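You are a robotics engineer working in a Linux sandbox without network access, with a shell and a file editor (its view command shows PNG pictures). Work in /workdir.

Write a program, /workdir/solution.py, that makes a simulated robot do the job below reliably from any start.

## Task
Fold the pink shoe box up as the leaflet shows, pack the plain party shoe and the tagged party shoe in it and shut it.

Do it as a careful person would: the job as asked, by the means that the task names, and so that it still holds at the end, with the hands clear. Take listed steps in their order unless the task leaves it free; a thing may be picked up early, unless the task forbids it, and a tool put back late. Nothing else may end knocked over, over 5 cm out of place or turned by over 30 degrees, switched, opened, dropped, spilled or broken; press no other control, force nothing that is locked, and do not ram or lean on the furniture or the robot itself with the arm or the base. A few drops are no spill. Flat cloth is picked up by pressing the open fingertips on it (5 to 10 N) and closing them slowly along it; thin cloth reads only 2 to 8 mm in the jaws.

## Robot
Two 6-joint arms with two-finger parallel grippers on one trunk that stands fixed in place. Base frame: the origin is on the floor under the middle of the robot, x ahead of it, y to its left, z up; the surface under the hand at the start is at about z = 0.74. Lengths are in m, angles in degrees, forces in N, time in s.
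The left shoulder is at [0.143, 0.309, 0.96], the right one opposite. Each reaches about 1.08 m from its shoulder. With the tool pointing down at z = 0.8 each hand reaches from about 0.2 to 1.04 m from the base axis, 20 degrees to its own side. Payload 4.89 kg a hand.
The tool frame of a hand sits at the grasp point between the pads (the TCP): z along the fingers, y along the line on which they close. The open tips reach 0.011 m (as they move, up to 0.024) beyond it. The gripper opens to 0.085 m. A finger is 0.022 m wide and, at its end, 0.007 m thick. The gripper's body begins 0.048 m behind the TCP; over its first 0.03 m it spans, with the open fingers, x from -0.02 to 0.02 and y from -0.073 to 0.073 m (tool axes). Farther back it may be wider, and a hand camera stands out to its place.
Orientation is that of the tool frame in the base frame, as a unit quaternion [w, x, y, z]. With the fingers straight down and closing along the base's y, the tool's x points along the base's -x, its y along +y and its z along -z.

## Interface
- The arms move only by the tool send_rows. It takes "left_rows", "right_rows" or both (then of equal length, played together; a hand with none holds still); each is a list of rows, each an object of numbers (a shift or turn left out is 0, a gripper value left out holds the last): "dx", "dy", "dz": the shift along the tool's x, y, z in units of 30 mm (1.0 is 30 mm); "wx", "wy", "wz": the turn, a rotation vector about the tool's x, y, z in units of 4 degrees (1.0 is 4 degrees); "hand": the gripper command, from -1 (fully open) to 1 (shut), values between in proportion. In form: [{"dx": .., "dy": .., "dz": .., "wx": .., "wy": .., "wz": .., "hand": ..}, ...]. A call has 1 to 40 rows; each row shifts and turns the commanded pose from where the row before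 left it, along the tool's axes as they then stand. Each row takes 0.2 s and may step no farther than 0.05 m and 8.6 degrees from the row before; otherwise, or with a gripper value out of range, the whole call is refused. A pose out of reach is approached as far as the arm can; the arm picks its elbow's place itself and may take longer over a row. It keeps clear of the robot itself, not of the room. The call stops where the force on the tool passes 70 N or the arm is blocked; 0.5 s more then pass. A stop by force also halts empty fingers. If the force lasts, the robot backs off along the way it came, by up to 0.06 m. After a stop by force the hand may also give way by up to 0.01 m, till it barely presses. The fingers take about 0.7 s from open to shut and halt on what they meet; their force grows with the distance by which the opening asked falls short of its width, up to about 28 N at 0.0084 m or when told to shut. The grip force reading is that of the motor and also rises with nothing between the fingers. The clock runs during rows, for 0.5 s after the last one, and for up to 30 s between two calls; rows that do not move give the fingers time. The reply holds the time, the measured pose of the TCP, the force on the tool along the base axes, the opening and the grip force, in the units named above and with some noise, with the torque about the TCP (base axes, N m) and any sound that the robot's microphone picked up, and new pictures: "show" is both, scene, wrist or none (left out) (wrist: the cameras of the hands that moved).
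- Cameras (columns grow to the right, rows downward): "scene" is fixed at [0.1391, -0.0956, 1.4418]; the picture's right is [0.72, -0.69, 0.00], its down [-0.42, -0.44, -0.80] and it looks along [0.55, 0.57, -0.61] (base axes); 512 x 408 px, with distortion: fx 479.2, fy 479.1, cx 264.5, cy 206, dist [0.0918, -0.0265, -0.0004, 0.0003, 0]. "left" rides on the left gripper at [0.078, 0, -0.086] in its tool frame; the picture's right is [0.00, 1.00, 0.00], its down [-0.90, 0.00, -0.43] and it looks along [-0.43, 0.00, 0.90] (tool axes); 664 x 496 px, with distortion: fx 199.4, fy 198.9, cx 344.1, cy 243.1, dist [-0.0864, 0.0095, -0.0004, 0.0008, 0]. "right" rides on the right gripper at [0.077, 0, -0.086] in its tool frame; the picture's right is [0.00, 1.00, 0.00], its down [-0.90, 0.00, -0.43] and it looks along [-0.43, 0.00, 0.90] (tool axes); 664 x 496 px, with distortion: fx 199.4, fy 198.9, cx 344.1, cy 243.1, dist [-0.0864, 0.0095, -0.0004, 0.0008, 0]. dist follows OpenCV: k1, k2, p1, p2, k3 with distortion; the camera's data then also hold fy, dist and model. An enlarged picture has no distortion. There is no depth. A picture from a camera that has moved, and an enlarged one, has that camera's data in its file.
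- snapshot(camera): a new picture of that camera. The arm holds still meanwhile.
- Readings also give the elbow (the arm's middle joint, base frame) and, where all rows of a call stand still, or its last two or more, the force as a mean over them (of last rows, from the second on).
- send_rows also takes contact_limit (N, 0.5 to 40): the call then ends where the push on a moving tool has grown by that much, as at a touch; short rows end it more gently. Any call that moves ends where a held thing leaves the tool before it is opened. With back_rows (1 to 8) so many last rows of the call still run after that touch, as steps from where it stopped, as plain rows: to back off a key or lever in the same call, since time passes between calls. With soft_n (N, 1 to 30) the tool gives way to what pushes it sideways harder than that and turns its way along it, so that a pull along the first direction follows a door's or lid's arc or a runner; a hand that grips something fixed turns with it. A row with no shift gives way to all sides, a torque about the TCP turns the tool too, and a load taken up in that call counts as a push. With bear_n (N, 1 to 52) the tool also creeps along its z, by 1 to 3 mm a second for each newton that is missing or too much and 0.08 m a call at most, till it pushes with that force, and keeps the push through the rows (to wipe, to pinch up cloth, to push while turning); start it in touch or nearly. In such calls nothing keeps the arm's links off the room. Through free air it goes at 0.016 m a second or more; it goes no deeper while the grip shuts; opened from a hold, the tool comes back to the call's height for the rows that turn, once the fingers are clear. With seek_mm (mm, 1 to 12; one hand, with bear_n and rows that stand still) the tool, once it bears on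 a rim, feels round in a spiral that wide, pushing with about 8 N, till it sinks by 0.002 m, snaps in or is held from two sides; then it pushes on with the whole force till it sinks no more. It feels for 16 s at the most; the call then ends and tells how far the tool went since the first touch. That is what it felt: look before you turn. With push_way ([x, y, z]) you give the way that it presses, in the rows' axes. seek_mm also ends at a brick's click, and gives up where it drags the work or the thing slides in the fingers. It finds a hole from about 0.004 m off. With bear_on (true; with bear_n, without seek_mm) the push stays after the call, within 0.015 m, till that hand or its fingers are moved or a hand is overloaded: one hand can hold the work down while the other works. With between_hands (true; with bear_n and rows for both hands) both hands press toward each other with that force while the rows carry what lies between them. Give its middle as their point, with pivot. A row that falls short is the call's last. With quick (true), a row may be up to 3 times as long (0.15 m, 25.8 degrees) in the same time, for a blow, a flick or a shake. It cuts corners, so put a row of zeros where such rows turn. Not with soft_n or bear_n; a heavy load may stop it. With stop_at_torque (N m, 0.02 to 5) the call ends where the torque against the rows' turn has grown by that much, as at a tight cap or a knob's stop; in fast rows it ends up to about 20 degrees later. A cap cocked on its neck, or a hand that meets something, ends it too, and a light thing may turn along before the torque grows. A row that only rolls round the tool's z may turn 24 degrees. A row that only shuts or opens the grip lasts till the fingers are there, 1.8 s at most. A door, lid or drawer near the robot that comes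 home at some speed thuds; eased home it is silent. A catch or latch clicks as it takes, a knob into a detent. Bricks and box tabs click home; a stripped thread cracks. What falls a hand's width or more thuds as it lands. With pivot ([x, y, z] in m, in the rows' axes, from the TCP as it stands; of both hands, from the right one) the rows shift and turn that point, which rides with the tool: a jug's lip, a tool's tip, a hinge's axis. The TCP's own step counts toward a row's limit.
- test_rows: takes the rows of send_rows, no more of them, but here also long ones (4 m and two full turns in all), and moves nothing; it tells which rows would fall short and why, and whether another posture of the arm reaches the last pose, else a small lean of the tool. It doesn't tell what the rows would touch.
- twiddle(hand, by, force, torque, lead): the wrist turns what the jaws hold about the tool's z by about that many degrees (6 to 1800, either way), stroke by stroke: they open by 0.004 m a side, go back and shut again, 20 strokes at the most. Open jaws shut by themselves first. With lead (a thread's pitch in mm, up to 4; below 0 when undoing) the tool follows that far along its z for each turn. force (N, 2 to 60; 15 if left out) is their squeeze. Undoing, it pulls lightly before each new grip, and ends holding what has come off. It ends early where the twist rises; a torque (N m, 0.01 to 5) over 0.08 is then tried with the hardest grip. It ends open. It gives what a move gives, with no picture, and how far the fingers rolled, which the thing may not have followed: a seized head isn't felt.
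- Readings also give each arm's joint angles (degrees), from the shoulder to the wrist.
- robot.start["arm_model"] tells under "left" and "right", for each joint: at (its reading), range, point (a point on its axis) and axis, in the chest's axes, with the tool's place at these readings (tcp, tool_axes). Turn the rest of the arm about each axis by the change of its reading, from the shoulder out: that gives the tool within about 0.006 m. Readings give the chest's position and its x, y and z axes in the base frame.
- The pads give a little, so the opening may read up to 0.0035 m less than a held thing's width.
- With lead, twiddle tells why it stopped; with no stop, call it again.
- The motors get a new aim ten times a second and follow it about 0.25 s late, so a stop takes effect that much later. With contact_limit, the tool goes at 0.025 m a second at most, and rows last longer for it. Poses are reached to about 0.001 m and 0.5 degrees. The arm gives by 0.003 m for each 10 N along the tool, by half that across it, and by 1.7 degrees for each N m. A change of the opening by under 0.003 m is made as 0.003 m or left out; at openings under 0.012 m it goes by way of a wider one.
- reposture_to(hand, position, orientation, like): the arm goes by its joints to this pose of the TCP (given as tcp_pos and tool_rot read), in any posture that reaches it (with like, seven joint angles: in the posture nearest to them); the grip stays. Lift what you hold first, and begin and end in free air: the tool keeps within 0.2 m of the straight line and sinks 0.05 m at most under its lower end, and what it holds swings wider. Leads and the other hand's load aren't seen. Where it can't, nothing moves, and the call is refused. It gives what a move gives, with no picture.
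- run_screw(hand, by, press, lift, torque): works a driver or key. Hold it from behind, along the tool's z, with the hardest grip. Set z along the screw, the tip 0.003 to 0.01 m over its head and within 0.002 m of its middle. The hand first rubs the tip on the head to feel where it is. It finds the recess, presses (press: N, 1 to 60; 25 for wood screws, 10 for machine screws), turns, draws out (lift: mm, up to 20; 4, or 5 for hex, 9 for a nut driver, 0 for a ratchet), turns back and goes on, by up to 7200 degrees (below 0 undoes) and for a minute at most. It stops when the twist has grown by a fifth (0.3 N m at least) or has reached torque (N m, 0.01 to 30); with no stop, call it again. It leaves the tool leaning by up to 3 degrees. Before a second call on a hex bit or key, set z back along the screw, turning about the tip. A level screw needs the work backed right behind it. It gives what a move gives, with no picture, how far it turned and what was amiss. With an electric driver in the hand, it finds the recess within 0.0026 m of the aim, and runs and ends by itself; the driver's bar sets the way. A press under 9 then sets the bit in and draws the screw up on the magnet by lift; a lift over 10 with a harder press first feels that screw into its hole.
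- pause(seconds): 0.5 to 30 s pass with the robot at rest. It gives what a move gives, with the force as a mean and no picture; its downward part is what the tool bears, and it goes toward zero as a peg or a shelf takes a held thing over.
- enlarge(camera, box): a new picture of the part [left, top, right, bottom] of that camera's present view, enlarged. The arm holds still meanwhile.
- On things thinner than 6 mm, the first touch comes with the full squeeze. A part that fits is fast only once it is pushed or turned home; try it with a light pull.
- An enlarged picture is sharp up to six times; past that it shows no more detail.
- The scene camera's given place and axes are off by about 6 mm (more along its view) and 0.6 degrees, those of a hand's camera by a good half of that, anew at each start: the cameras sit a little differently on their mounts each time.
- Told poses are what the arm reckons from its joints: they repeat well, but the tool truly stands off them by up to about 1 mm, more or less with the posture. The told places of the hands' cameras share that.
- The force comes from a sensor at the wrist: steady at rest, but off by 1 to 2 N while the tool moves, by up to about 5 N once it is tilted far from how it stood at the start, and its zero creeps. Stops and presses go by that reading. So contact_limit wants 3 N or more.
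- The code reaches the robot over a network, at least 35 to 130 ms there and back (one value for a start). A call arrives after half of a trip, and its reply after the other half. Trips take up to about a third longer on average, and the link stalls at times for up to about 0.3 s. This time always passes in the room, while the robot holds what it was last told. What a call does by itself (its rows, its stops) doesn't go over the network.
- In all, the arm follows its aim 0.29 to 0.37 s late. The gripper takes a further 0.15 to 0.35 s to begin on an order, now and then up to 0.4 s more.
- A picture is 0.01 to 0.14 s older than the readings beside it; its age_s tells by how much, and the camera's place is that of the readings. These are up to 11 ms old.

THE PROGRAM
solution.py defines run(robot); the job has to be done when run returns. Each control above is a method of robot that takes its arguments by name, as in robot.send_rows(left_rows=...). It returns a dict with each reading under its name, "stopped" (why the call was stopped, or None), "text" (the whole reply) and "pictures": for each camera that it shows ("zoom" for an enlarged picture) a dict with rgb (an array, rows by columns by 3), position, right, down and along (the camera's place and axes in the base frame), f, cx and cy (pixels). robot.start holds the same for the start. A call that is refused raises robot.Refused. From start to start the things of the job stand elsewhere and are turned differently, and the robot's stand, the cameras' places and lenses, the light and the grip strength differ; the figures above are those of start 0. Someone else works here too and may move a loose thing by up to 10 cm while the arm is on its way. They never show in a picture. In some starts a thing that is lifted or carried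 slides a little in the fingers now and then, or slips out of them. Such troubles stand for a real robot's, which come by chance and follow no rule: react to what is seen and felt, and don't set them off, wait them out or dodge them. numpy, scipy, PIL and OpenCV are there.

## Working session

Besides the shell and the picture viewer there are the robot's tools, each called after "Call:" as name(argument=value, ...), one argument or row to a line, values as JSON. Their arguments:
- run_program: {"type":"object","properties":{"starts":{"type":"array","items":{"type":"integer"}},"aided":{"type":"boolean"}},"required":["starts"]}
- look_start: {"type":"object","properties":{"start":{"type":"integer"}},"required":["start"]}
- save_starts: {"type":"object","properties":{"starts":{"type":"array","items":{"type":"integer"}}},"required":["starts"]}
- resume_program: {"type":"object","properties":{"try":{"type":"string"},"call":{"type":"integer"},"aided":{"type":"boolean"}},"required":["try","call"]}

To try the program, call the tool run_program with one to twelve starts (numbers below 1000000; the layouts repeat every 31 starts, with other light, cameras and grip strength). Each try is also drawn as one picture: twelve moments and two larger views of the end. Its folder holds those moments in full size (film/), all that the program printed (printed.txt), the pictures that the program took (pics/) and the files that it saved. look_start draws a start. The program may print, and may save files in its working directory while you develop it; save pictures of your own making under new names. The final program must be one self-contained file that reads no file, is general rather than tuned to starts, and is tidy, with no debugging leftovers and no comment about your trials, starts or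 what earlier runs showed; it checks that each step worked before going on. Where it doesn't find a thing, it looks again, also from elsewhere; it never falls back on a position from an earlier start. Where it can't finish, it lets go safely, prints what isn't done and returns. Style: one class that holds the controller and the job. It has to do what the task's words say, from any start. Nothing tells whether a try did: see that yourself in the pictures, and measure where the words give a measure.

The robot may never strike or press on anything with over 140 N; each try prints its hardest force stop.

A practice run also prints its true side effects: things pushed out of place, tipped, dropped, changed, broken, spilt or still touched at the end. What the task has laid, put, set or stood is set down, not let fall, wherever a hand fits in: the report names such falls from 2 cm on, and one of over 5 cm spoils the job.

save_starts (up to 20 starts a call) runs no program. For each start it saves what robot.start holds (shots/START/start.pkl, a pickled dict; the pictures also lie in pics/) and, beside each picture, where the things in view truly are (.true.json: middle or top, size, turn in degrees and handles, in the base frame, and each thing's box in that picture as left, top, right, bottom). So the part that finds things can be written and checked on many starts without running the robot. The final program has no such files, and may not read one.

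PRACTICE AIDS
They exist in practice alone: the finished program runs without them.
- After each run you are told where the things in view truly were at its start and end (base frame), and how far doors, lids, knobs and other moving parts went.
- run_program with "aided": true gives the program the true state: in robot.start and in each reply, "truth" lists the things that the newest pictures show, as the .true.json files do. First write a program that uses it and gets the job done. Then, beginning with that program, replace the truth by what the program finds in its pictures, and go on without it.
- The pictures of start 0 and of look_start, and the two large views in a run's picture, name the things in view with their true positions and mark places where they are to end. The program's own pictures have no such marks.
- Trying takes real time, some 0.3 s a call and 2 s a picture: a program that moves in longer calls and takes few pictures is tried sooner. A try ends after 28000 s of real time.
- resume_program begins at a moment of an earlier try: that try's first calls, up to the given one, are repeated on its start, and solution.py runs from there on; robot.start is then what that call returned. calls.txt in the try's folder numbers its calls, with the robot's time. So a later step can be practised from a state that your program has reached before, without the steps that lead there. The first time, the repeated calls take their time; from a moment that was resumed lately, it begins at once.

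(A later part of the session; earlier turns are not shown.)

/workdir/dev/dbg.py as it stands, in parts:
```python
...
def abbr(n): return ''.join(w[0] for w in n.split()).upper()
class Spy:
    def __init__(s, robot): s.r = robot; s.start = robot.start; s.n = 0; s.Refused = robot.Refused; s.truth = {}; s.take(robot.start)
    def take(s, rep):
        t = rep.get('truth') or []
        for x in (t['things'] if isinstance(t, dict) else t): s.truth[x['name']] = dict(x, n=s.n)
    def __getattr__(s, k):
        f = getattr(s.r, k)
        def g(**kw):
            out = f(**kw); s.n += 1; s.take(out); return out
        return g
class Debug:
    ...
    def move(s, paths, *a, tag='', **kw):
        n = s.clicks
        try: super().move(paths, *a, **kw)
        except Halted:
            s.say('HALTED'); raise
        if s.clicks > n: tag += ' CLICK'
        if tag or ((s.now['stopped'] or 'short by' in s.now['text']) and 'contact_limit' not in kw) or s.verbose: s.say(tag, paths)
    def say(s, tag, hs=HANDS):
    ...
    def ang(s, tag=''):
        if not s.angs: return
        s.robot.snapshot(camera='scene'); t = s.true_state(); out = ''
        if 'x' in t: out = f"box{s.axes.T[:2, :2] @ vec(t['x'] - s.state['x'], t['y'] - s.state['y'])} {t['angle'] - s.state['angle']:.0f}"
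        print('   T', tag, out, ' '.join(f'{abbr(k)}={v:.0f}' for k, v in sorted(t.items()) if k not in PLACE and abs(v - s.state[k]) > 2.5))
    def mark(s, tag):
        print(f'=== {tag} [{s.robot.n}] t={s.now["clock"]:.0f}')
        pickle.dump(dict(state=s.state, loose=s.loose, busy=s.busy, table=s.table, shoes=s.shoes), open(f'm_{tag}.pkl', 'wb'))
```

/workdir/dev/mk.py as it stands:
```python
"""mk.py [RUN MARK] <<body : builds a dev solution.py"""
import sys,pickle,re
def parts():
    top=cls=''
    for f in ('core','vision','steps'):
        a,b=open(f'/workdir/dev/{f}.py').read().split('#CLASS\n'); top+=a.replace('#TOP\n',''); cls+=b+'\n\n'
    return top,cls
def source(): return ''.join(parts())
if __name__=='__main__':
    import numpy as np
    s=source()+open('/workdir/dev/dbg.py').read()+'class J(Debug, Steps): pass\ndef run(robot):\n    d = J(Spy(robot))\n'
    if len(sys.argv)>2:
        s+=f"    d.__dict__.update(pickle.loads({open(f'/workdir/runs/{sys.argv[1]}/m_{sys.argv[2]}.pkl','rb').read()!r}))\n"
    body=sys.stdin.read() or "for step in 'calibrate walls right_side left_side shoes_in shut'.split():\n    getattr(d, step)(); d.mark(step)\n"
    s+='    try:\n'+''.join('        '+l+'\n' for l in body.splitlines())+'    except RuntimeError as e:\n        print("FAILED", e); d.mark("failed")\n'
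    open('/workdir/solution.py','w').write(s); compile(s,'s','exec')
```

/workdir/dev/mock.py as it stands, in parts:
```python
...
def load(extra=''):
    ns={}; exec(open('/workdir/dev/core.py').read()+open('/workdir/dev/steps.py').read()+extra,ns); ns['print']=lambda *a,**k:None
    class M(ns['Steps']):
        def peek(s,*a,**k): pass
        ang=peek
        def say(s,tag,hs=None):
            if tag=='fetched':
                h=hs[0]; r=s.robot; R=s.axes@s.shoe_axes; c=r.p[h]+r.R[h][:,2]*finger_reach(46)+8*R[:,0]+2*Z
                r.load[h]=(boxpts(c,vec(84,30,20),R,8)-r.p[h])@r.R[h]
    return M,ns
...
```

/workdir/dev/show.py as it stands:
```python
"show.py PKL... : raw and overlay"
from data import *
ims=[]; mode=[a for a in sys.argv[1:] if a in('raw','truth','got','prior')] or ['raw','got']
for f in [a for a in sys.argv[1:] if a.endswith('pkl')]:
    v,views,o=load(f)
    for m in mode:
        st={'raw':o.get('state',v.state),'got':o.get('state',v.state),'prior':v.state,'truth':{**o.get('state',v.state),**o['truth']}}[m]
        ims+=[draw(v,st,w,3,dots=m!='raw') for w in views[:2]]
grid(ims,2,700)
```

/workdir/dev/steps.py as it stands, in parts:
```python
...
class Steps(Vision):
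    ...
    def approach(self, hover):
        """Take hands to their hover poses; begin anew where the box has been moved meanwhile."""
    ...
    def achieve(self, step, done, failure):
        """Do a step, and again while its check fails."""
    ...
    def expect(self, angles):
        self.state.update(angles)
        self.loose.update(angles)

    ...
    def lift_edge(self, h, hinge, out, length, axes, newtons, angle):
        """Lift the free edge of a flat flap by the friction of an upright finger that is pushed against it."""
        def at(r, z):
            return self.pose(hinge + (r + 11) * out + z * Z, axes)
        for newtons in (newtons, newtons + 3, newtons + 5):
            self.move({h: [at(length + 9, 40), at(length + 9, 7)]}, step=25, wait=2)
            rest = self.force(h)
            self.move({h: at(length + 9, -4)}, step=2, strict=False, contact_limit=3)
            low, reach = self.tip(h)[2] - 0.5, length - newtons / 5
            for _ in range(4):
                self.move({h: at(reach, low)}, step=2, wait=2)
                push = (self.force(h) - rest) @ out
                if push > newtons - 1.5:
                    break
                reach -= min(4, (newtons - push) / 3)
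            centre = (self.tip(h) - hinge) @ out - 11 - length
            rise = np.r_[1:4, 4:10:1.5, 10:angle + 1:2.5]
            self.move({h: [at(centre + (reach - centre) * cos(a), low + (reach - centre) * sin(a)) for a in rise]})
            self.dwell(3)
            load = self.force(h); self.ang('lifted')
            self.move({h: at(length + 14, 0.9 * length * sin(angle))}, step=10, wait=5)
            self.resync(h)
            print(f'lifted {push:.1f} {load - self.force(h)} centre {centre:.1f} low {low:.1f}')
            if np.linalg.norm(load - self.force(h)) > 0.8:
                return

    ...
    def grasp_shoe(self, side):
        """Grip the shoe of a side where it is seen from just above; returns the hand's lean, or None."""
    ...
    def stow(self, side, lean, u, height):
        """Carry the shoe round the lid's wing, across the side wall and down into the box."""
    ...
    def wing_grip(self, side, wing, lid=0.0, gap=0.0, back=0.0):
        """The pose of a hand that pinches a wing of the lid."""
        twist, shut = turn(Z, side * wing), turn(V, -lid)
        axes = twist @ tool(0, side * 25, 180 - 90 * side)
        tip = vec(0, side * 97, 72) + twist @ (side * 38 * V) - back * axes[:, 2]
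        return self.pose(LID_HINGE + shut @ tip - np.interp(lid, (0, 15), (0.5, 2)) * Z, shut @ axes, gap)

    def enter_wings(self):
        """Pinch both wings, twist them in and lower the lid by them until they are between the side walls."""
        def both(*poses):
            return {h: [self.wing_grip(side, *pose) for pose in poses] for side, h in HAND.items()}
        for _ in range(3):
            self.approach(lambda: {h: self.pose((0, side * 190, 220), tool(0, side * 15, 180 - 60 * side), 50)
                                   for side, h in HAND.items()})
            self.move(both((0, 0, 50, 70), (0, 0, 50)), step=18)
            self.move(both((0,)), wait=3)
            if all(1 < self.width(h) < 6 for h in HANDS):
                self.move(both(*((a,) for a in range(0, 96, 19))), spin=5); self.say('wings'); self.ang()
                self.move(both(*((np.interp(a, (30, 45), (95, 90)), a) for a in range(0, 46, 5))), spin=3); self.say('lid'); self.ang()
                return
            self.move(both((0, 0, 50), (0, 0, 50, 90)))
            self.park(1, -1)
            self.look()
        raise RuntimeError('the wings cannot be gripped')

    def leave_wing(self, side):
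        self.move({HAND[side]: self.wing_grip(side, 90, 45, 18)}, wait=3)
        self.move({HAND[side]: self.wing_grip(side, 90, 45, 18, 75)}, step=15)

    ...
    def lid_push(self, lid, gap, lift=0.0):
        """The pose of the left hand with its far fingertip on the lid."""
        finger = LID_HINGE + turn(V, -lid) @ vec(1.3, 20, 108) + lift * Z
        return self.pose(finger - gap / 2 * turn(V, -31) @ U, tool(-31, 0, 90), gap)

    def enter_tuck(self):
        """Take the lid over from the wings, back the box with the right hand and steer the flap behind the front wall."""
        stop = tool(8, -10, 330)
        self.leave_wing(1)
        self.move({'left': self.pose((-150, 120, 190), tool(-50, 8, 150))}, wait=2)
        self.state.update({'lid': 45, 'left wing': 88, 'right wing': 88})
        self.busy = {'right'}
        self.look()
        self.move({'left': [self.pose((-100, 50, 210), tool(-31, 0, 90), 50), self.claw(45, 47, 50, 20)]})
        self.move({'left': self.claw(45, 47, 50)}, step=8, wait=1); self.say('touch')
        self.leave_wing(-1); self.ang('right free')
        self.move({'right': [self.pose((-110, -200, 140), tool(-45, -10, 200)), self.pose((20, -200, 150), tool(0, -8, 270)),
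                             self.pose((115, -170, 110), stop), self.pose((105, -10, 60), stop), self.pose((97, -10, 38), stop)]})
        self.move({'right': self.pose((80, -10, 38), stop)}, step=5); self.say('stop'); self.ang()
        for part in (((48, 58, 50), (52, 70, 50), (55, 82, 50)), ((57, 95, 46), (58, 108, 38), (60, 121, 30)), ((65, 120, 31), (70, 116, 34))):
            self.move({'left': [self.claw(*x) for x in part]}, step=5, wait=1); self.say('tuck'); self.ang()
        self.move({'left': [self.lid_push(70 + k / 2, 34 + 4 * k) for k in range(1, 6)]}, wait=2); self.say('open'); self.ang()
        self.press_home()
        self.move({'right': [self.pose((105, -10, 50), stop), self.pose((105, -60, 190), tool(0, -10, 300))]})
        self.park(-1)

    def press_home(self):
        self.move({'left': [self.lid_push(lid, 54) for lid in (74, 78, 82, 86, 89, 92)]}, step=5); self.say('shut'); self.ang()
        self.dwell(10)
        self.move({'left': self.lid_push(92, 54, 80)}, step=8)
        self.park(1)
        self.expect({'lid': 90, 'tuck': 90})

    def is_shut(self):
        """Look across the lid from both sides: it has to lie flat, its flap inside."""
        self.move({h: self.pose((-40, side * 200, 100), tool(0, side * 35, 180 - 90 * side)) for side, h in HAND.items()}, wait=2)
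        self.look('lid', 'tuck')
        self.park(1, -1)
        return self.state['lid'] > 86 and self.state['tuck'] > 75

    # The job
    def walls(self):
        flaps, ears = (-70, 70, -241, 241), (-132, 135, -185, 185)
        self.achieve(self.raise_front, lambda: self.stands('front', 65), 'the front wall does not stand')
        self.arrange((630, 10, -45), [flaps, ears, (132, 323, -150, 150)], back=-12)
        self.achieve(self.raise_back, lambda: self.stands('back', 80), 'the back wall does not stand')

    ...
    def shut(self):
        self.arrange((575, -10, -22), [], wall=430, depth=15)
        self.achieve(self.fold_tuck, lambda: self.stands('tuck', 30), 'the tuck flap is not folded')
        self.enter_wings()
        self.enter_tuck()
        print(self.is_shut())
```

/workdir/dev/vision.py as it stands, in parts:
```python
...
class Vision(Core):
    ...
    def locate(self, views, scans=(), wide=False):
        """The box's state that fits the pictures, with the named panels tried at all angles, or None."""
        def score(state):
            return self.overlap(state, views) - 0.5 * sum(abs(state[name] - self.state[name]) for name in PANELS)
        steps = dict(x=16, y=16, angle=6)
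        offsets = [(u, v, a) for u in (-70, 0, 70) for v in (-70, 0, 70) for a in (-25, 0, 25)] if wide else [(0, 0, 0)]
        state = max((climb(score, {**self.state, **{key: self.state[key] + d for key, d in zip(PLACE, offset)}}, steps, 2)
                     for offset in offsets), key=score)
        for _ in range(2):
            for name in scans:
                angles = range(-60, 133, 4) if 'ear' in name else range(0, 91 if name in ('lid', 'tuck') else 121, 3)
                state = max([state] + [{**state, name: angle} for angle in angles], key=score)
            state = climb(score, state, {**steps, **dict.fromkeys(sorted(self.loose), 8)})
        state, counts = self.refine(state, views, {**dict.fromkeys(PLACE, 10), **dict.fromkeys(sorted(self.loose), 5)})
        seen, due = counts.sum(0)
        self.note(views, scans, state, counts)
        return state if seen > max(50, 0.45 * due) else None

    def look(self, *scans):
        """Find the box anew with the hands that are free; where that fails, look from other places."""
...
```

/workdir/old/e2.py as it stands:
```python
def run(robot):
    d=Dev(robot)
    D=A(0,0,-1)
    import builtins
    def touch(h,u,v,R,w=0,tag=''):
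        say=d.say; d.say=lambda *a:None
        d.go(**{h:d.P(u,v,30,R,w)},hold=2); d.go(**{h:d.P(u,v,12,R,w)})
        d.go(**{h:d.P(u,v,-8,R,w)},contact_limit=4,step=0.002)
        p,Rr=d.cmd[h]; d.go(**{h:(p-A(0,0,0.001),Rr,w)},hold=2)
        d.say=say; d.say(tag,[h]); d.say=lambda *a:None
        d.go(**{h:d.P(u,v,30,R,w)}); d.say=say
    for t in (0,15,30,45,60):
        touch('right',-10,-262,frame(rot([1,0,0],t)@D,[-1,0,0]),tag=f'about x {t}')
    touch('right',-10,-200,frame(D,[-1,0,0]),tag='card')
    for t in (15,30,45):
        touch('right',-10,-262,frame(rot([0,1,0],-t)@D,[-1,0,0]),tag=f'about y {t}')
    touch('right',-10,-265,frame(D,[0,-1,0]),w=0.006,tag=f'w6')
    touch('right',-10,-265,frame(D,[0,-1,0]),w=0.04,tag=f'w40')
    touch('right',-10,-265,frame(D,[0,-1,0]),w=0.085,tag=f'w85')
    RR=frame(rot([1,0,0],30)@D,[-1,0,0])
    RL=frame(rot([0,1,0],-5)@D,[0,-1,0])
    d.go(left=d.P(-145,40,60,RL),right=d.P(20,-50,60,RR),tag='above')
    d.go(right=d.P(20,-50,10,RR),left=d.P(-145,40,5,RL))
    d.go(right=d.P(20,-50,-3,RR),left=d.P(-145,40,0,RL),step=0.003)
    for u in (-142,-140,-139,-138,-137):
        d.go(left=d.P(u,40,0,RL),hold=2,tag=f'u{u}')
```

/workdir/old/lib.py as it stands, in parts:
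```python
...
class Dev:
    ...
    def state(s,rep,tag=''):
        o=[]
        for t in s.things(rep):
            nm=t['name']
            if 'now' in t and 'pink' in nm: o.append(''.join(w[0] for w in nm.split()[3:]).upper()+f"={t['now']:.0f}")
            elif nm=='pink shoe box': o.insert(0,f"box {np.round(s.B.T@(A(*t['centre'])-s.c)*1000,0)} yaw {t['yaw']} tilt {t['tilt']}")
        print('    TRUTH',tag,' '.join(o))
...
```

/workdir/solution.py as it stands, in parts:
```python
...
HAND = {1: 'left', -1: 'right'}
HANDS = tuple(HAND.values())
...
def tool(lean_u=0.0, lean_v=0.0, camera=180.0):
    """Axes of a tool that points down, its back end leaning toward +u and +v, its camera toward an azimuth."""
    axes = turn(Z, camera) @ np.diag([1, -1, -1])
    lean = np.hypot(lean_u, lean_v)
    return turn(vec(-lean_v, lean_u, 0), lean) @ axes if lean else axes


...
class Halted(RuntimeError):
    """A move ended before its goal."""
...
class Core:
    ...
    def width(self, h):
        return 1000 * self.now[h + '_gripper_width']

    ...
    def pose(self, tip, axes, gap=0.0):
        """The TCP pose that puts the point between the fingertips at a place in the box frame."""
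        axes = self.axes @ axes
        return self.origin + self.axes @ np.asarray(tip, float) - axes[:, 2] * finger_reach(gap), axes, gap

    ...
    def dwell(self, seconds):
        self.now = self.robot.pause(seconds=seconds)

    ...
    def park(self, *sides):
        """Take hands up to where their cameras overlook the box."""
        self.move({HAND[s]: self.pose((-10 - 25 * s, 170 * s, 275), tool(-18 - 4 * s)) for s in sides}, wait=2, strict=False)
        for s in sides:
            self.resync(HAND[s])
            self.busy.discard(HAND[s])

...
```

View /workdir/pics/w.png

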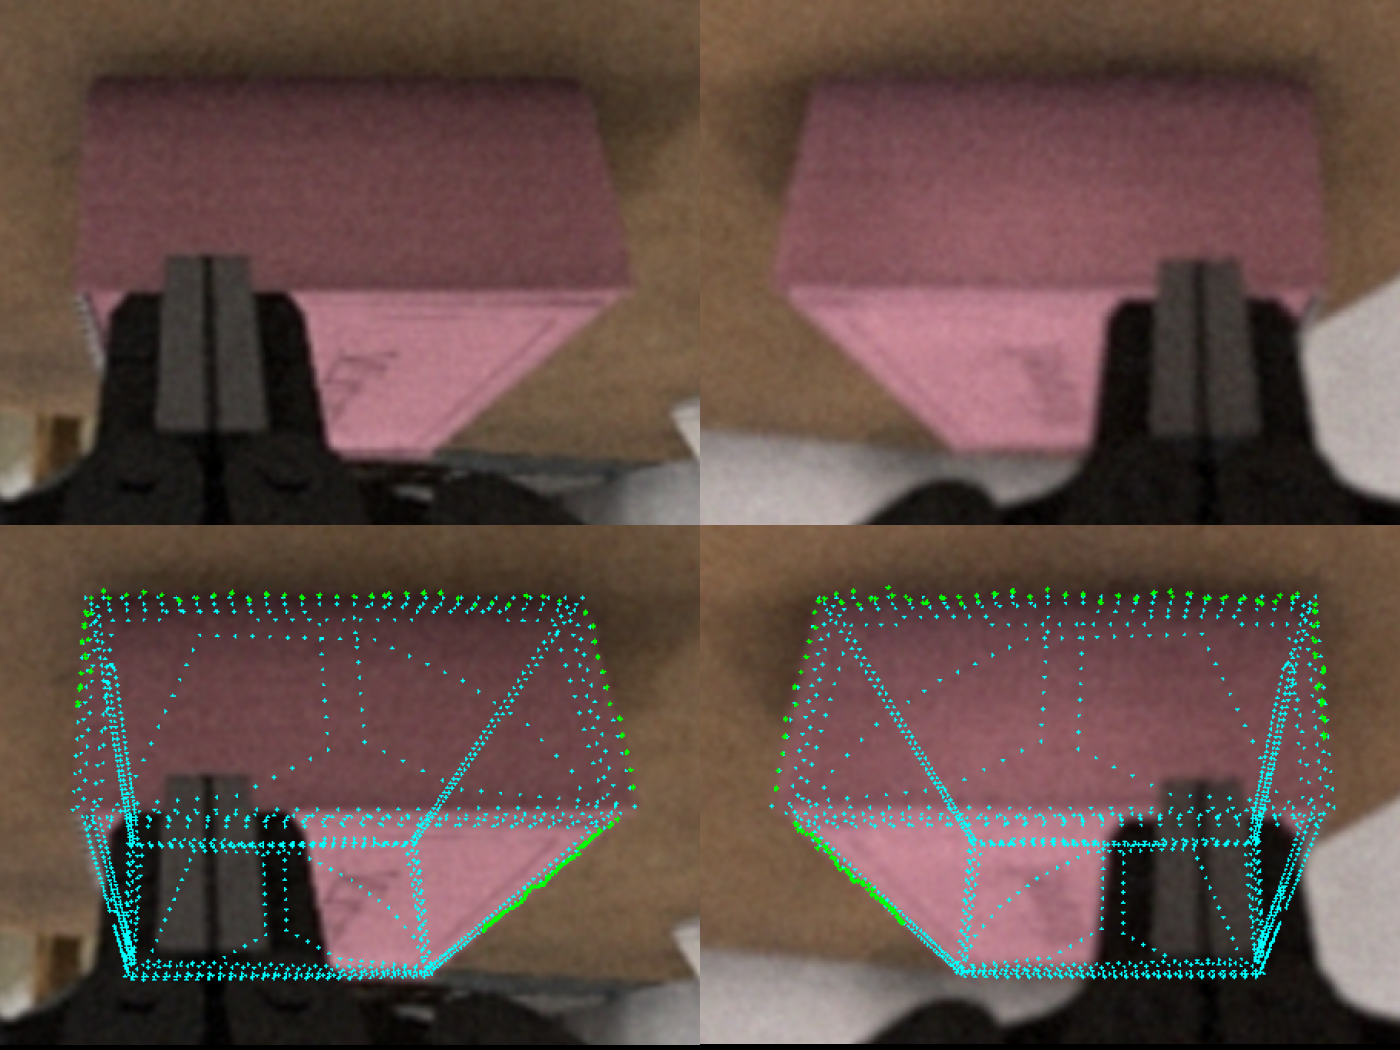

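```bash
cd /workdir; python3 - <<'EOF'
p='dev/steps.py'; s=open(p).read()
s=s.replace('''        self.move({h: self.pose((-40, side * 200, 100), tool(0, side * 35, 180 - 90 * side)) for side, h in HAND.items()}, wait=2)
''','''        self.move({h: self.pose((-50, side * 160, 165), tool(-43, side * 20, 180 - 25 * side)) for side, h in HAND.items()},
                  wait=2, strict=False)
''')
a=s.index("    def enter_wings("); b=s.index("    def leave_wing(")
s=s[:a]+'''    def enter_wings(self):
        """Pinch both wings, twist them in and lower the lid by them until they are between the side walls."""
        def both(*poses):
            return {h: [self.wing_grip(side, *pose) for pose in poses] for side, h in HAND.items()}
        self.approach(lambda: {h: self.pose((0, side * 190, 220), tool(0, side * 15, 180 - 60 * side), 50)
                               for side, h in HAND.items()})
        wing, lid = np.mean([self.state[h + ' wing'] for h in HANDS]), self.state['lid']
        self.move(both((wing, lid, 50, 70), (wing, lid, 50)), step=18)
        self.move(both((wing, lid)), wait=3)
        self.expect({'left wing': 50, 'right wing': 50})
        if not all(1 < self.width(h) < 6 for h in HANDS):
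            raise Halted('a wing is not gripped')
        self.move(both(*((wing, a) for a in np.linspace(lid, 0, 6)), *((a,) for a in np.linspace(wing, 95, 6))), spin=5); self.say('wings'); self.ang()
        self.move(both(*((np.interp(a, (30, 45), (95, 90)), a) for a in range(0, 46, 5))), spin=3); self.say('lid'); self.ang()

'''+s[b:]
s=s.replace('''        self.press_home()
        self.move({'right': [self.pose((105, -10, 50), stop), self.pose((105, -60, 190), tool(0, -10, 300))]})
        self.park(-1)

    def press_home(self):
        self.move({'left': [self.lid_push(lid, 54) for lid in (74, 78, 82, 86, 89, 92)]}, step=5); self.say('shut'); self.ang()
        self.dwell(10)
        self.move({'left': self.lid_push(92, 54, 80)}, step=8)
        self.park(1)
        self.expect({'lid': 90, 'tuck': 90})
''','''        self.move({'right': [self.pose((105, -10, 50), stop), self.pose((105, -60, 190), tool(0, -10, 300))]})
        self.park(-1)

    def close_lid(self):
        if self.state['lid'] < 45:
            self.enter_wings()
            self.enter_tuck()
        elif self.state['tuck'] > 75:
            self.approach(lambda: {'left': self.lid_push(60, 54, 30)})
        else:
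            raise RuntimeError('the tuck flap is outside the box')
        self.expect({'lid': 90, 'tuck': 90})
        self.move({'left': [self.lid_push(lid, 54) for lid in (74, 78, 82, 86, 89, 92)]}, step=5); self.say('shut'); self.ang()
        self.dwell(10)
        self.move({'left': self.lid_push(92, 54, 80)}, step=8)
''')
s=s.replace('''        self.look('lid', 'tuck')
        self.park(1, -1)
        return self.state['lid'] > 86 and self.state['tuck'] > 75
''','''        self.look('lid', 'tuck', 'left wing', 'right wing')
        self.park(1, -1)
        return self.state['lid'] > 86 and min(self.state[name] for name in ('tuck', 'left wing', 'right wing')) > 75
''')
s=s.replace('''        self.enter_wings()
        self.enter_tuck()
        print(self.is_shut())
''','''        self.achieve(self.close_lid, self.is_shut, 'the lid is not shut')
''')
s=s.replace('''        for _ in range(4):
            lean = self.grasp_shoe(side)
            stowed = lean is not None and self.stow(side, lean, u, height)
''','''        for _ in range(4):
            try:
                lean = self.grasp_shoe(side)
                stowed = lean is not None and self.stow(side, lean, u, height)
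            except Halted:
                stowed = False
''')
open(p,'w').write(s)
p='dev/vision.py'; s=open(p).read()
s=s.replace("range(0, 91 if name in ('lid', 'tuck') else 121, 3)","range(0, 121 if name in ('front', 'back') else 91, 3)")
open(p,'w').write(s)
p='dev/dbg.py'; s=open(p).read()
s=s.replace("class Spy:","""import builtins
LOG = open('log.txt', 'w')
def print(*a):
    builtins.print(*a, file=LOG, flush=True)
    t = ' '.join(map(str, a))
    if any(k in t for k in ('FAILED', 'HALTED', 'STOP', 'RETRY', 'DONE')): builtins.print(t[:200])
class Spy:""")
s=s.replace("    def mark(s, tag):","""    def achieve(s, step, done, failure):
        def check():
            ok = done()
            if not ok: print(f'[{s.robot.n}] RETRY', failure)
            return ok
        super().achieve(step, check, failure)
    def mark(s, tag):""")
open(p,'w').write(s)
p='dev/mk.py'; s=open(p).read()
s=s.replace("""d.mark(step)\\n\"""","""d.mark(step)\\nprint('DONE')\\n\"""")
open(p,'w').write(s)
EOF
python3 dev/mk.py </dev/null; tail -9 solution.py
```

```text
class J(Debug, Steps): pass
def run(robot):
    d = J(Spy(robot))
    try:
        for step in 'calibrate walls right_side left_side shoes_in shut'.split():
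            getattr(d, step)(); d.mark(step)
        print('DONE')
    except RuntimeError as e:
        print("FAILED", e); d.mark("failed")
```

Call:
run_program(
  starts=[1,2,3,4],
  aided=true,
)

```text
start 1: the program ran to its end; ended at 767 s after 316 calls; force stops 0; side effects: none; picture: runs/057_start1/film.png
truly, at the start (base frame, m): pink shoe box middle [0.676, -0.088, 0.741], turned -108.0 degrees; plain party shoe middle [1.01, -0.06, 0.76], turned -57.0 degrees; pink shoe box inside top [0.68, -0.089, 0.743], turned -108.0 degrees; tagged party shoe middle [0.654, -0.376, 0.76], turned -24.0 degrees; pink shoe box right inner wall middle [0.61, -0.286, 0.741], turned to 0.0 degrees (shut 90.0, open 0.0); pink shoe box right wall top middle [0.621, -0.254, 0.741], turned to 0.0 degrees (shut 90.0, open 0.0); pink shoe box left front ear middle [0.625, 0.073, 0.741], turned to -0.0 degrees (shut 90.0, open 0.0); pink shoe box right outer wall middle [0.632, -0.221, 0.741], turned to 0.0 degrees (shut 90.0, open 0.0); pink shoe box right back ear middle [0.727, -0.248, 0.741], turned to 0.0 degrees (shut 90.0, open 0.0); pink shoe box front wall middle [0.581, -0.056, 0.741], turned to 0.0 degrees (shut 90.0, open 0.0); pink shoe box right front ear middle [0.539, -0.185, 0.741], turned to -0.0 degrees (shut 90.0, open 0.0); pink shoe box left outer wall middle [0.72, 0.045, 0.741], turned to 0.0 degrees (shut 90.0, open 0.0); pink shoe box left wall top middle [0.732, 0.078, 0.741], turned to 0.0 degrees (shut 90.0, open 0.0); pink shoe box left inner wall middle [0.742, 0.111, 0.741], turned to 0.0 degrees (shut 90.0, open 0.0); pink shoe box right lid wing middle [0.829, -0.266, 0.741], turned to 0.0 degrees (shut 90.0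, open 0.0); steel shank middle [0.557, -0.595, 0.779], turned 135.0 degrees
truly, at the end (base frame, m): pink shoe box right wall top middle [0.633, -0.152, 0.805], turned to 88.1 degrees (shut 90.0, open 0.0); pink shoe box left wall top middle [0.715, 0.042, 0.805], turned to 87.1 degrees (shut 90.0, open 0.0); pink shoe box right lid wing middle [0.635, -0.145, 0.779], turned to 87.9 degrees (shut 90.0, open 0.0); pink shoe box right outer wall middle [0.632, -0.155, 0.773], turned to 89.6 degrees (shut 90.0, open 0.0); pink shoe box left lid wing middle [0.712, 0.035, 0.779], turned to 87.9 degrees (shut 90.0, open 0.0); pink shoe box right inner wall middle [0.634, -0.149, 0.774], turned to 92.3 degrees (shut 90.0, open 0.0); pink shoe box left outer wall middle [0.717, 0.045, 0.773], turned to 89.6 degrees (shut 90.0, open 0.0); pink shoe box left inner wall middle [0.714, 0.039, 0.774], turned to 93.3 degrees (shut 90.0, open 0.0); pink shoe box lid middle [0.675, -0.055, 0.803], turned to 90.4 degrees (shut 90.0, open 0.0); pink shoe box tuck flap middle [0.613, -0.029, 0.773], turned to 89.2 degrees (shut 90.0, open 0.0); pink shoe box front wall middle [0.61, -0.028, 0.773], turned to 89.2 degrees (shut 90.0, open 0.0); pink shoe box back wall middle [0.737, -0.082, 0.773], turned to 91.2 degrees (shut 90.0, open 0.0)
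truly, parts that move: pink shoe box right inner wall turns from 90 (shut) to 0 (open) degrees: 0 at the start, 0 to 126 on the way, 92.3 at the end; pink shoe box right wall top turns from 90 (shut) to 0 (open) degrees: 0 at the start, 0 to 92.8 on the way, 88.1 at the end; pink shoe box left front ear turns from 90 (shut) to 0 (open) degrees: -0 at the start, -49.6 to 159.2 on the way, 89.6 at the end; pink shoe box right outer wall turns from 90 (shut) to 0 (open) degrees: 0 at the start, -0.1 to 90.5 on the way, 89.6 at the end; pink shoe box right back ear turns from 90 (shut) to 0 (open) degrees: 0 at the start, -68.8 to 154.5 on the way, 89.6 at the end; pink shoe box front wall turns from 90 (shut) to 0 (open) degrees: 0 at the start, 0 to 152.3 on the way, 89.2 at the end; pink shoe box right front ear turns from 90 (shut) to 0 (open) degrees: -0 at the start, -49.6 to 155.9 on the way, 89.6 at the end; pink shoe box left outer wall turns from 90 (shut) to 0 (open) degrees: 0 at the start, 0 to 90.6 on the way, 89.6 at the end
[296] RETRY the lid is not shut
[306] RETRY the lid is not shut
[316] RETRY the lid is not shut
FAILED the lid is not shut

start 2: the program ran to its end; ended at 881 s after 359 calls; force stops 0; side effects: none; picture: runs/057_start2/film.png
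truly, at the start (base frame, m): pink shoe box middle [0.627, -0.085, 0.741], turned -129.0 degrees; plain party shoe middle [0.966, -0.06, 0.76], turned -65.0 degrees; pink shoe box inside top [0.63, -0.087, 0.743], turned -129.0 degrees; tagged party shoe middle [0.564, -0.384, 0.76], turned -53.0 degrees; pink shoe box right lid wing middle [0.706, -0.306, 0.741], turned to 0.0 degrees (shut 90.0, open 0.0); pink shoe box right back ear middle [0.618, -0.253, 0.741], turned to 0.0 degrees (shut 90.0, open 0.0); pink shoe box left front ear middle [0.637, 0.083, 0.741], turned to -0.0 degrees (shut 90.0, open 0.0); pink shoe box right inner wall middle [0.494, -0.246, 0.741], turned to 0.0 degrees (shut 90.0, open 0.0); pink shoe box right wall top middle [0.516, -0.22, 0.741], turned to 0.0 degrees (shut 90.0, open 0.0); pink shoe box left wall top middle [0.739, 0.05, 0.741], turned to 0.0 degrees (shut 90.0, open 0.0); pink shoe box left outer wall middle [0.716, 0.023, 0.741], turned to 0.0 degrees (shut 90.0, open 0.0); pink shoe box left inner wall middle [0.76, 0.077, 0.741], turned to 0.0 degrees (shut 90.0, open 0.0); pink shoe box right outer wall middle [0.538, -0.193, 0.741], turned to 0.0 degrees (shut 90.0, open 0.0); pink shoe box front wall middle [0.55, -0.021, 0.741], turned to 0.0 degrees (shut 90.0, open 0.0); leaflet middle [0.93, -0.395, 0.873], turned -137.0 degrees; pink shoe box lid middle [0.781, -0.212, 0.741], turned to -0.0 degrees (shut 90.0, open 0.0)
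truly, at the end (base frame, m): pink shoe box right wall top middle [0.572, -0.143, 0.805], turned to 89.0 degrees (shut 90.0, open 0.0); pink shoe box left wall top middle [0.654, 0.051, 0.805], turned to 89.2 degrees (shut 90.0, open 0.0); pink shoe box right lid wing middle [0.574, -0.136, 0.779], turned to 88.3 degrees (shut 90.0, open 0.0); pink shoe box left lid wing middle [0.65, 0.044, 0.779], turned to 87.9 degrees (shut 90.0, open 0.0); pink shoe box right outer wall middle [0.57, -0.146, 0.773], turned to 89.6 degrees (shut 90.0, open 0.0); pink shoe box right inner wall middle [0.573, -0.14, 0.774], turned to 91.1 degrees (shut 90.0, open 0.0); pink shoe box left outer wall middle [0.655, 0.054, 0.773], turned to 89.6 degrees (shut 90.0, open 0.0); pink shoe box left inner wall middle [0.652, 0.048, 0.774], turned to 91.2 degrees (shut 90.0, open 0.0); pink shoe box lid middle [0.613, -0.046, 0.803], turned to 90.1 degrees (shut 90.0, open 0.0); pink shoe box tuck flap middle [0.551, -0.02, 0.773], turned to 89.5 degrees (shut 90.0, open 0.0); pink shoe box front wall middle [0.549, -0.019, 0.773], turned to 89.1 degrees (shut 90.0, open 0.0); pink shoe box back wall middle [0.676, -0.073, 0.773], turned to 91.2 degrees (shut 90.0, open 0.0)
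truly, parts that move: pink shoe box right lid wing turns from 90 (shut) to 0 (open) degrees: 0 at the start, 0 to 95.8 on the way, 88.3 at the end; pink shoe box right back ear turns from 90 (shut) to 0 (open) degrees: 0 at the start, -68.7 to 154.5 on the way, 89.6 at the end; pink shoe box left front ear turns from 90 (shut) to 0 (open) degrees: -0 at the start, -51.5 to 159.7 on the way, 89.6 at the end; pink shoe box right inner wall turns from 90 (shut) to 0 (open) degrees: 0 at the start, 0 to 127.2 on the way, 91.1 at the end; pink shoe box right wall top turns from 90 (shut) to 0 (open) degrees: 0 at the start, 0 to 93.2 on the way, 89 at the end; pink shoe box left wall top turns from 90 (shut) to 0 (open) degrees: 0 at the start, -0.7 to 94.2 on the way, 89.2 at the end; pink shoe box left outer wall turns from 90 (shut) to 0 (open) degrees: 0 at the start, -0.1 to 90.6 on the way, 89.6 at the end; pink shoe box left inner wall turns from 90 (shut) to 0 (open) degrees: 0 at the start, 0 to 131.3 on the way, 91.2 at the end
[82] RETRY the back wall does not stand
[114] RETRY the back wall does not stand
DONE

start 3: the program ran to its end; ended at 367 s after 141 calls; force stops 0; side effects: shoebox right side is still touched; shoebox right inner is still touched; shoebox left inner is still touched; picture: runs/057_start3/film.png
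truly, at the start (base frame, m): pink shoe box middle [0.614, 0.001, 0.741], turned -161.0 degrees; plain party shoe middle [0.885, 0.152, 0.76], turned -36.0 degrees; pink shoe box inside top [0.616, -0.003, 0.743], turned -161.0 degrees; tagged party shoe middle [0.628, -0.35, 0.76], turned -16.0 degrees; pink shoe box tuck flap middle [0.709, -0.278, 0.741], turned to -0.0 degrees (shut 90.0, open 0.0); pink shoe box left front ear middle [0.711, 0.139, 0.741], turned to -0.0 degrees (shut 90.0, open 0.0); pink shoe box lid middle [0.679, -0.188, 0.741], turned to -0.0 degrees (shut 90.0, open 0.0); pink shoe box right lid wing middle [0.565, -0.229, 0.741], turned to 0.0 degrees (shut 90.0, open 0.0); leaflet middle [0.942, -0.327, 0.873], turned -135.0 degrees; steel shank middle [0.486, -0.524, 0.779], turned 135.0 degrees; pink shoe box front wall middle [0.582, 0.096, 0.741], turned to 0.0 degrees (shut 90.0, open 0.0); pink shoe box left lid wing middle [0.794, -0.151, 0.741], turned to 0.0 degrees (shut 90.0, open 0.0); pink shoe box left wall top middle [0.78, 0.057, 0.741], turned to 0.0 degrees (shut 90.0, open 0.0); pink shoe box left outer wall middle [0.747, 0.046, 0.741], turned to 0.0 degrees (shut 90.0, open 0.0); pink shoe box left inner wall middle [0.813, 0.068, 0.741], turned to 0.0 degrees (shut 90.0, open 0.0); pink shoe box back wall middle [0.647, -0.094, 0.741], turned to -0.0 degrees (shut 90.0, open 0.0)
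truly, at the end (base frame, m): pink shoe box middle [0.554, -0.009, 1.008], turned -139.0 degrees; plain party shoe middle [0.885, 0.152, 0.76], turned -36.0 degrees; tagged party shoe middle [0.628, -0.35, 0.76], turned -17.0 degrees; pink shoe box right inner wall middle [0.486, -0.087, 1.039], turned to 119.1 degrees (shut 90.0, open 0.0); pink shoe box right outer wall middle [0.481, -0.09, 1.035], turned to 90.4 degrees (shut 90.0, open 0.0); pink shoe box right wall top middle [0.492, -0.098, 1.066], turned to 60.5 degrees (shut 90.0, open 0.0); pink shoe box left inner wall middle [0.707, 0.125, 1.011], turned to -25.0 degrees (shut 90.0, open 0.0); pink shoe box right front ear middle [0.459, -0.061, 1.052], turned to 90.0 degrees (shut 90.0, open 0.0); pink shoe box left wall top middle [0.688, 0.101, 1.024], turned to -17.6 degrees (shut 90.0, open 0.0); pink shoe box left outer wall middle [0.66, 0.081, 1.017], turned to 14.1 degrees (shut 90.0, open 0.0); pink shoe box right lid wing middle [0.547, -0.186, 1.093], turned to -0.2 degrees (shut 90.0, open 0.0); pink shoe box left front ear middle [0.609, 0.128, 1.071], turned to -26.5 degrees (shut 90.0, open 0.0); pink shoe box back wall middle [0.606, -0.068, 1.007], turned to 84.2 degrees (shut 90.0, open 0.0); pink shoe box front wall middle [0.518, 0.03, 1.065], turned to 85.8 degrees (shut 90.0, open 0.0); pink shoe box lid middle [0.637, -0.105, 1.093], turned to 0.1 degrees (shut 90.0, open 0.0); pink shoe box left back ear middle [0.714, 0.007, 0.999], turned to -34.8 degrees (shut 90.0, open 0.0)
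truly, parts that move: pink shoe box tuck flap turns from 90 (shut) to 0 (open) degrees: -0 at the start, -0 to 1.5 on the way, 1.2 at the end; pink shoe box left front ear turns from 90 (shut) to 0 (open) degrees: -0 at the start, -51.7 to -0 on the way, -26.5 at the end; pink shoe box lid turns from 90 (shut) to 0 (open) degrees: -0 at the start, -6 to 9.6 on the way, 0.1 at the end; pink shoe box right lid wing turns from 90 (shut) to 0 (open) degrees: 0 at the start, -0.3 to 6.3 on the way, -0.2 at the end; pink shoe box front wall turns from 90 (shut) to 0 (open) degrees: 0 at the start, 0 to 152.9 on the way, 85.8 at the end; pink shoe box left lid wing turns from 90 (shut) to 0 (open) degrees: 0 at the start, 0 to 0.9 on the way, 0.1 at the end; pink shoe box left wall top turns from 90 (shut) to 0 (open) degrees: 0 at the start, -17.6 to 1.8 on the way, -17.6 at the end; pink shoe box left outer wall turns from 90 (shut) to 0 (open) degrees: 0 at the start, -13.2 to 14.1 on the way, 14.1 at the end
[124] pressed 0 |r [ 34 -100 12] F[-1 -1 4] w11.7 STOP in row 5 (right hand): the held thing left the tool; the commanded pose is now the measured one
FAILED the box cannot be made out

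start 4: the program ran to its end; ended at 759 s after 303 calls; force stops 0; side effects: none; picture: runs/057_start4/film.png
truly, at the start (base frame, m): pink shoe box middle [0.564, -0.064, 0.741], turned -122.0 degrees; plain party shoe middle [0.923, -0.012, 0.76], turned -38.0 degrees; pink shoe box inside top [0.567, -0.066, 0.743], turned -122.0 degrees; tagged party shoe middle [0.44, -0.314, 0.76], turned -24.0 degrees; pink shoe box left front ear middle [0.55, 0.104, 0.741], turned to -0.0 degrees (shut 90.0, open 0.0); pink shoe box left outer wall middle [0.637, 0.056, 0.741], turned to 0.0 degrees (shut 90.0, open 0.0); pink shoe box left wall top middle [0.655, 0.086, 0.741], turned to 0.0 degrees (shut 90.0, open 0.0); pink shoe box right inner wall middle [0.454, -0.242, 0.741], turned to 0.0 degrees (shut 90.0, open 0.0); pink shoe box right back ear middle [0.577, -0.231, 0.741], turned to 0.0 degrees (shut 90.0, open 0.0); pink shoe box left inner wall middle [0.673, 0.115, 0.741], turned to 0.0 degrees (shut 90.0, open 0.0); pink shoe box right wall top middle [0.472, -0.213, 0.741], turned to 0.0 degrees (shut 90.0, open 0.0); pink shoe box front wall middle [0.478, -0.011, 0.741], turned to 0.0 degrees (shut 90.0, open 0.0); pink shoe box right outer wall middle [0.491, -0.183, 0.741], turned to 0.0 degrees (shut 90.0, open 0.0); pink shoe box right lid wing middle [0.672, -0.272, 0.741], turned to 0.0 degrees (shut 90.0, open 0.0); steel shank middle [0.451, -0.56, 0.779], turned 135.0 degrees; pink shoe box left back ear middle [0.72, 0.001, 0.741], turned to 0.0 degrees (shut 90.0, open 0.0)
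truly, at the end (base frame, m): pink shoe box right wall top middle [0.555, -0.116, 0.805], turned to 89.2 degrees (shut 90.0, open 0.0); pink shoe box left wall top middle [0.635, 0.078, 0.805], turned to 88.7 degrees (shut 90.0, open 0.0); pink shoe box right lid wing middle [0.557, -0.109, 0.779], turned to 87.9 degrees (shut 90.0, open 0.0); pink shoe box right outer wall middle [0.554, -0.119, 0.773], turned to 89.6 degrees (shut 90.0, open 0.0); pink shoe box left lid wing middle [0.631, 0.072, 0.779], turned to 87.9 degrees (shut 90.0, open 0.0); pink shoe box right inner wall middle [0.556, -0.113, 0.774], turned to 91.2 degrees (shut 90.0, open 0.0); pink shoe box left outer wall middle [0.636, 0.081, 0.773], turned to 89.6 degrees (shut 90.0, open 0.0); pink shoe box left inner wall middle [0.634, 0.075, 0.774], turned to 91.7 degrees (shut 90.0, open 0.0); pink shoe box lid middle [0.595, -0.019, 0.802], turned to 90.5 degrees (shut 90.0, open 0.0); pink shoe box front wall middle [0.531, 0.007, 0.773], turned to 89.2 degrees (shut 90.0, open 0.0); pink shoe box tuck flap middle [0.534, 0.006, 0.772], turned to 89.1 degrees (shut 90.0, open 0.0); pink shoe box back wall middle [0.658, -0.045, 0.773], turned to 91.2 degrees (shut 90.0, open 0.0); leaflet middle [0.898, -0.354, 0.873], turned -135.0 degrees
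truly, parts that move: pink shoe box left front ear turns from 90 (shut) to 0 (open) degrees: -0 at the start, -49.1 to 158.2 on the way, 89.6 at the end; pink shoe box left outer wall turns from 90 (shut) to 0 (open) degrees: 0 at the start, -0.1 to 90.6 on the way, 89.6 at the end; pink shoe box left wall top turns from 90 (shut) to 0 (open) degrees: 0 at the start, -0.6 to 93.4 on the way, 88.7 at the end; pink shoe box right inner wall turns from 90 (shut) to 0 (open) degrees: 0 at the start, 0 to 126.6 on the way, 91.2 at the end; pink shoe box right back ear turns from 90 (shut) to 0 (open) degrees: 0 at the start, -66.8 to 150.5 on the way, 89.6 at the end; pink shoe box left inner wall turns from 90 (shut) to 0 (open) degrees: 0 at the start, 0 to 131.5 on the way, 91.7 at the end; pink shoe box right wall top turns from 90 (shut) to 0 (open) degrees: 0 at the start, -0.1 to 93.8 on the way, 89.2 at the end; pink shoe box front wall turns from 90 (shut) to 0 (open) degrees: 0 at the start, 0 to 152.2 on the way, 89.2 at the end
[283] RETRY the lid is not shut
[293] RETRY the lid is not shut
[303] RETRY the lid is not shut
FAILED the lid is not shut
```

```bash
cd /workdir/runs; for s in 1 4; do tail -22 057_start$s/log.txt | grep look; done; echo; sed -n 5,30p 057_start2/log.txt; echo; tail -22 057_start3/log.txt; grep -h "pressed\|lifted" 057_start[124]/log.txt
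```

```text
[277] look 214/301 min0.71 d[1. 2.] ERR[-0.2 2.6] 0.2 L=55(44) RW=110(90) T=55(47)
[295] look 620/715 min0.84 d[-3.1 -1.2] ERR[0.2 0.7] -0.2 LW=69(88) L=90 RW=124(88) T=83
[299] look 337/561 min0.58 d[0.1 0.1] ERR[0.3 0.8] -0.5 LW=70(88) L=100(90) RW=124(88)
[305] look 556/652 min0.83 d[0.2 0.3] ERR[0.3 1. ] -0.3 LW=69(88) L=91 RW=132(88) T=128
[309] look 342/548 min0.60 d[ 0.2 -0.8] ERR[0.5 0.2] -0.5 LW=69(88) L=104(90) RW=132(88) T=194(89)
[315] look 570/641 min0.86 d[-0. -0.4] ERR[0.3 0.6] -0.0 LW=71(88) L=92 RW=120(88) T=128
[264] look 288/318 min0.90 d[0.3 1.4] ERR[-1.8 2.4] 0.4 RW=76(90)
[282] look 634/726 min0.87 d[-4.5 -0.1] ERR[-0.6 1.3] -0.5 LW=69(88) L=91 RW=69(88) T=83
[286] look 437/522 min0.77 d[-0.1 -0.8] ERR[-0.6 0.5] -0.2 LW=70(88)
[292] look 628/725 min0.86 d[ 0. -0.] ERR[-0.5 1.3] -0.5 LW=66(88) L=88 RW=65(88) T=128
[296] look 443/521 min0.78 d[-0.2 0.5] ERR[-0.8 1.8] -0.4 L=108(90) RW=97(88) T=218(89)
[302] look 641/740 min0.82 d[-0.1 0.2] ERR[-0.6 1.5] -0.6 LW=65(88) L=87 RW=65(88) T=128

[20] look 369/383 min0.95 d[-0.1 -1. ] ERR[0.4 0.6] -0.7
lifted 17.7 [-16.4   1.9  11.9] centre -1.0 low -0.6
[34] front bent |l [-24 31 24] F[-8 2 6] w0.0 err[-1 1 3] |r [ 53 -39 3] F[ 3 -2 39] w0.0 err[3 1 0]
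[39] look 805/820 min0.98 d[ 1.9 -0.6] ERR[-0.3 1.3] 0.1 F=91(91)
arrange (630, 10, -45) [629.6 -85.8 -39.9] -33.3 -> [626.6 -10.8 -45.9] -0.4
[42] look 600/624 min0.93 d[0.4 0. ] ERR[0.1 1.3] 0.1
[50] look 747/758 min0.98 d[-0.9 -0.4] ERR[0. 0.9] 0.1
arrange (630, 10, -45) [625.7 -10.4 -45.9] -0.4 -> [628.7  -7.4 -46.7] -0.3
[53] look 541/627 min0.78 d[0.8 0.2] ERR[0.9 1.1] 0.1
[77] back bent |l [ -9 205 6] F[-7 -6 35] w0.0 |r [ 18 -30 17] F[0 1 0] w0.0
[82] look 797/821 min0.96 d[-0.9 11.5] ERR[-0.7 1.1] -0.7 B=2(-0)
[82] RETRY the back wall does not stand
[85] look 590/629 min0.88 d[0.5 0.3] ERR[-0.2 1.4] -0.7
[109] back bent |l [-10 205 7] F[-6 -6 34] w0.0 |r [ 18 -29 19] F[1 2 1] w0.0
[114] look 768/813 min0.94 d[-2.7 11.9] ERR[-0. 0.] -0.5 B=1(0)
[114] RETRY the back wall does not stand
[117] look 562/629 min0.85 d[0.4 0.1] ERR[0.3 0.2] -0.5
[141] back bent |l [-10 205 7] F[-5 -6 34] w0.0 |r [ 20 -31 24] F[ 3 1 15] w0.0 err[ 1 -1 6]
[146] look 689/759 min0.90 d[-1.2 3.2] ERR[-0.3 0.2] -0.4 B=98
=== walls [146] t=378
arrange (640, 0, -46) [639.9  12.3 -35.4] -27.3 -> [639.9 -11.7 -45.9] -0.1
[149] look 427/526 min0.74 d[0.7 0.3] ERR[0.4 0.5] -0.3
[157] look 703/756 min0.92 d[-1.6 -0.5] ERR[0.1 0.4] -0.1
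arrange (640, 0, -46) [638.4 -10.8 -46.1] -0.1 -> [638.4  -7.8 -46.1] -0.1
[160] look 439/485 min0.87 d[0.3 0.9] ERR[0.4 1.3] -0.1
[164] look 228/274 min0.83 d[0.7 0. ] ERR[0.1 1.1] -0.1

[83] look 743/787 min0.94 d[-2.5 2.8] ERR[ 0.5 -0.3] 0.3 B=96
=== walls [83] t=214
arrange (640, 0, -46) [615.2  21.4 -44.7] -0.9 -> [639.2  -2.6 -46.2] -0.0
[86] look 469/515 min0.85 d[0.1 0.6] ERR[0.6 0.3] 0.3
[90] look 261/292 min0.89 d[-0.1 -0.1] ERR[ 0.5 -0.4] 0.2
[93] ear |l [-3 41 5] F[-7 -4 39] w0.0 |r [ 41 -66 25] F[-1 -1 0] w0.0
[96] look 312/332 min0.94 d[0.3 1. ] ERR[ 0.1 -0.1] -0.2 RBE=94(92)
[99] ear |l [-3 41 5] F[-5 -4 39] w0.0 |r [-39 -66 23] F[ 0 -1 1] w0.0
[102] look 303/329 min0.92 d[0.8 0.1] ERR[ 0.2 -0.8] -0.3 RFE=98(93)
lifted 16.5 [-0.5 -6.7 12.3] centre 0.0 low -0.1
[120] pressed 0 |r [ 35 -105 15] F[ 0 -7 44] w12.0
[124] pressed 0 |r [ 34 -100 12] F[-1 -1 4] w11.7 STOP in row 5 (right hand): the held thing left the tool; the commanded pose is now the measured one
[129] look 49/730 min0.01 d[ 5.1 -9.3] ERR[34.7 56.6] -8.2 F=68(86) LFE=-125(-26) RBE=130(90) RO=0(90)
[129] look 31/726 min0.01 d[-12.6 -63.8] ERR[17. 2.] 65.5 F=121(86) LFE=-2(-26) RBE=28(90) RO=24(90)
[133] look 96/779 min0.01 d[21.9 -2.5] ERR[91.8 64.3] -0.1 F=103(86) LFE=-48(-26) RBE=144(90) RO=0(90)
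[133] look 101/761 min0.01 d[40.1 -2.9] ERR[110. 63.8] -0.6 F=63(86) LFE=-122(-26) RBE=126(90) RO=0(90)
[137] look 34/793 min0.02 d[97.5 -3.2] ERR[86.8 63.2] 35.2 B=100(84) F=105(86) LFE=-39(-26) RBE=56(90) RO=3(90)
[137] look 25/653 min0.01 d[116.8 -21.5] ERR[106.1 44.8] -1.1 F=57(86) LFE=-134(-26) RBE=128(90) RO=0(90)
[141] look 14/823 min0.00 d[131.8 -21.6] ERR[154.3 44.3] 114.8 B=59(84) F=137(86) RBE=46(90) RO=42(90)
[141] look 9/765 min0.00 d[111. -0.6] ERR[133.5 65.2] 124.0 B=65(84) F=136(86) RBE=52(90) RO=48(90)
FAILED the box cannot be made out
=== failed [141] t=367
lifted 18.0 [-17.    2.3  10.4] centre -2.0 low -0.3
lifted 14.7 [-2.7 -8.3 12.6] centre 0.1 low -0.6
[121] pressed 2 |r [ 35 -104 12] F[-2 -7 42] w10.3 ## heard: click, click
lifted 15.7 [0.2 2.4 1.9] centre -0.5 low -0.1
[176] pressed 2 |l [ 38 107 13] F[-2 -1 43] w10.0
lifted 17.7 [-16.4   1.9  11.9] centre -1.0 low -0.6
lifted 13.9 [-1.4 -7.7 11.4] centre 0.4 low -0.3
[194] pressed 2 |r [ 36 -104 12] F[ 0 -9 43] w9.2 ## heard: click, click
lifted 16.6 [0.5 1.6 1. ] centre -0.2 low -0.5
[249] pressed 2 |l [ 38 107 13] F[-1 1 41] w9.9
lifted 17.6 [-19.2   2.6  14. ] centre -0.6 low -0.2
lifted 13.9 [-0.5 -1.7  0.5] centre -0.2 low -0.1
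[119] pressed 2 |r [ 34 -104 11] F[ 1 -5 42] w9.5
lifted 14.1 [-0.8  2.4  1. ] centre -0.5 low -0.8
[173] pressed 2 |l [ 37 107 12] F[-3 -0 42] w10.0
```

```bash
cd /workdir/dev; ls ../runs/057_start1/*.pkl | tail -8; python3 show.py 057_start1/b_295.pkl raw got
```

```text
../runs/057_start1/s_202.pkl
../runs/057_start1/s_204.pkl
../runs/057_start1/s_206.pkl
../runs/057_start1/s_217.pkl
../runs/057_start1/s_227.pkl
../runs/057_start1/s_229.pkl
../runs/057_start1/s_231.pkl
../runs/057_start1/s_242.pkl
```

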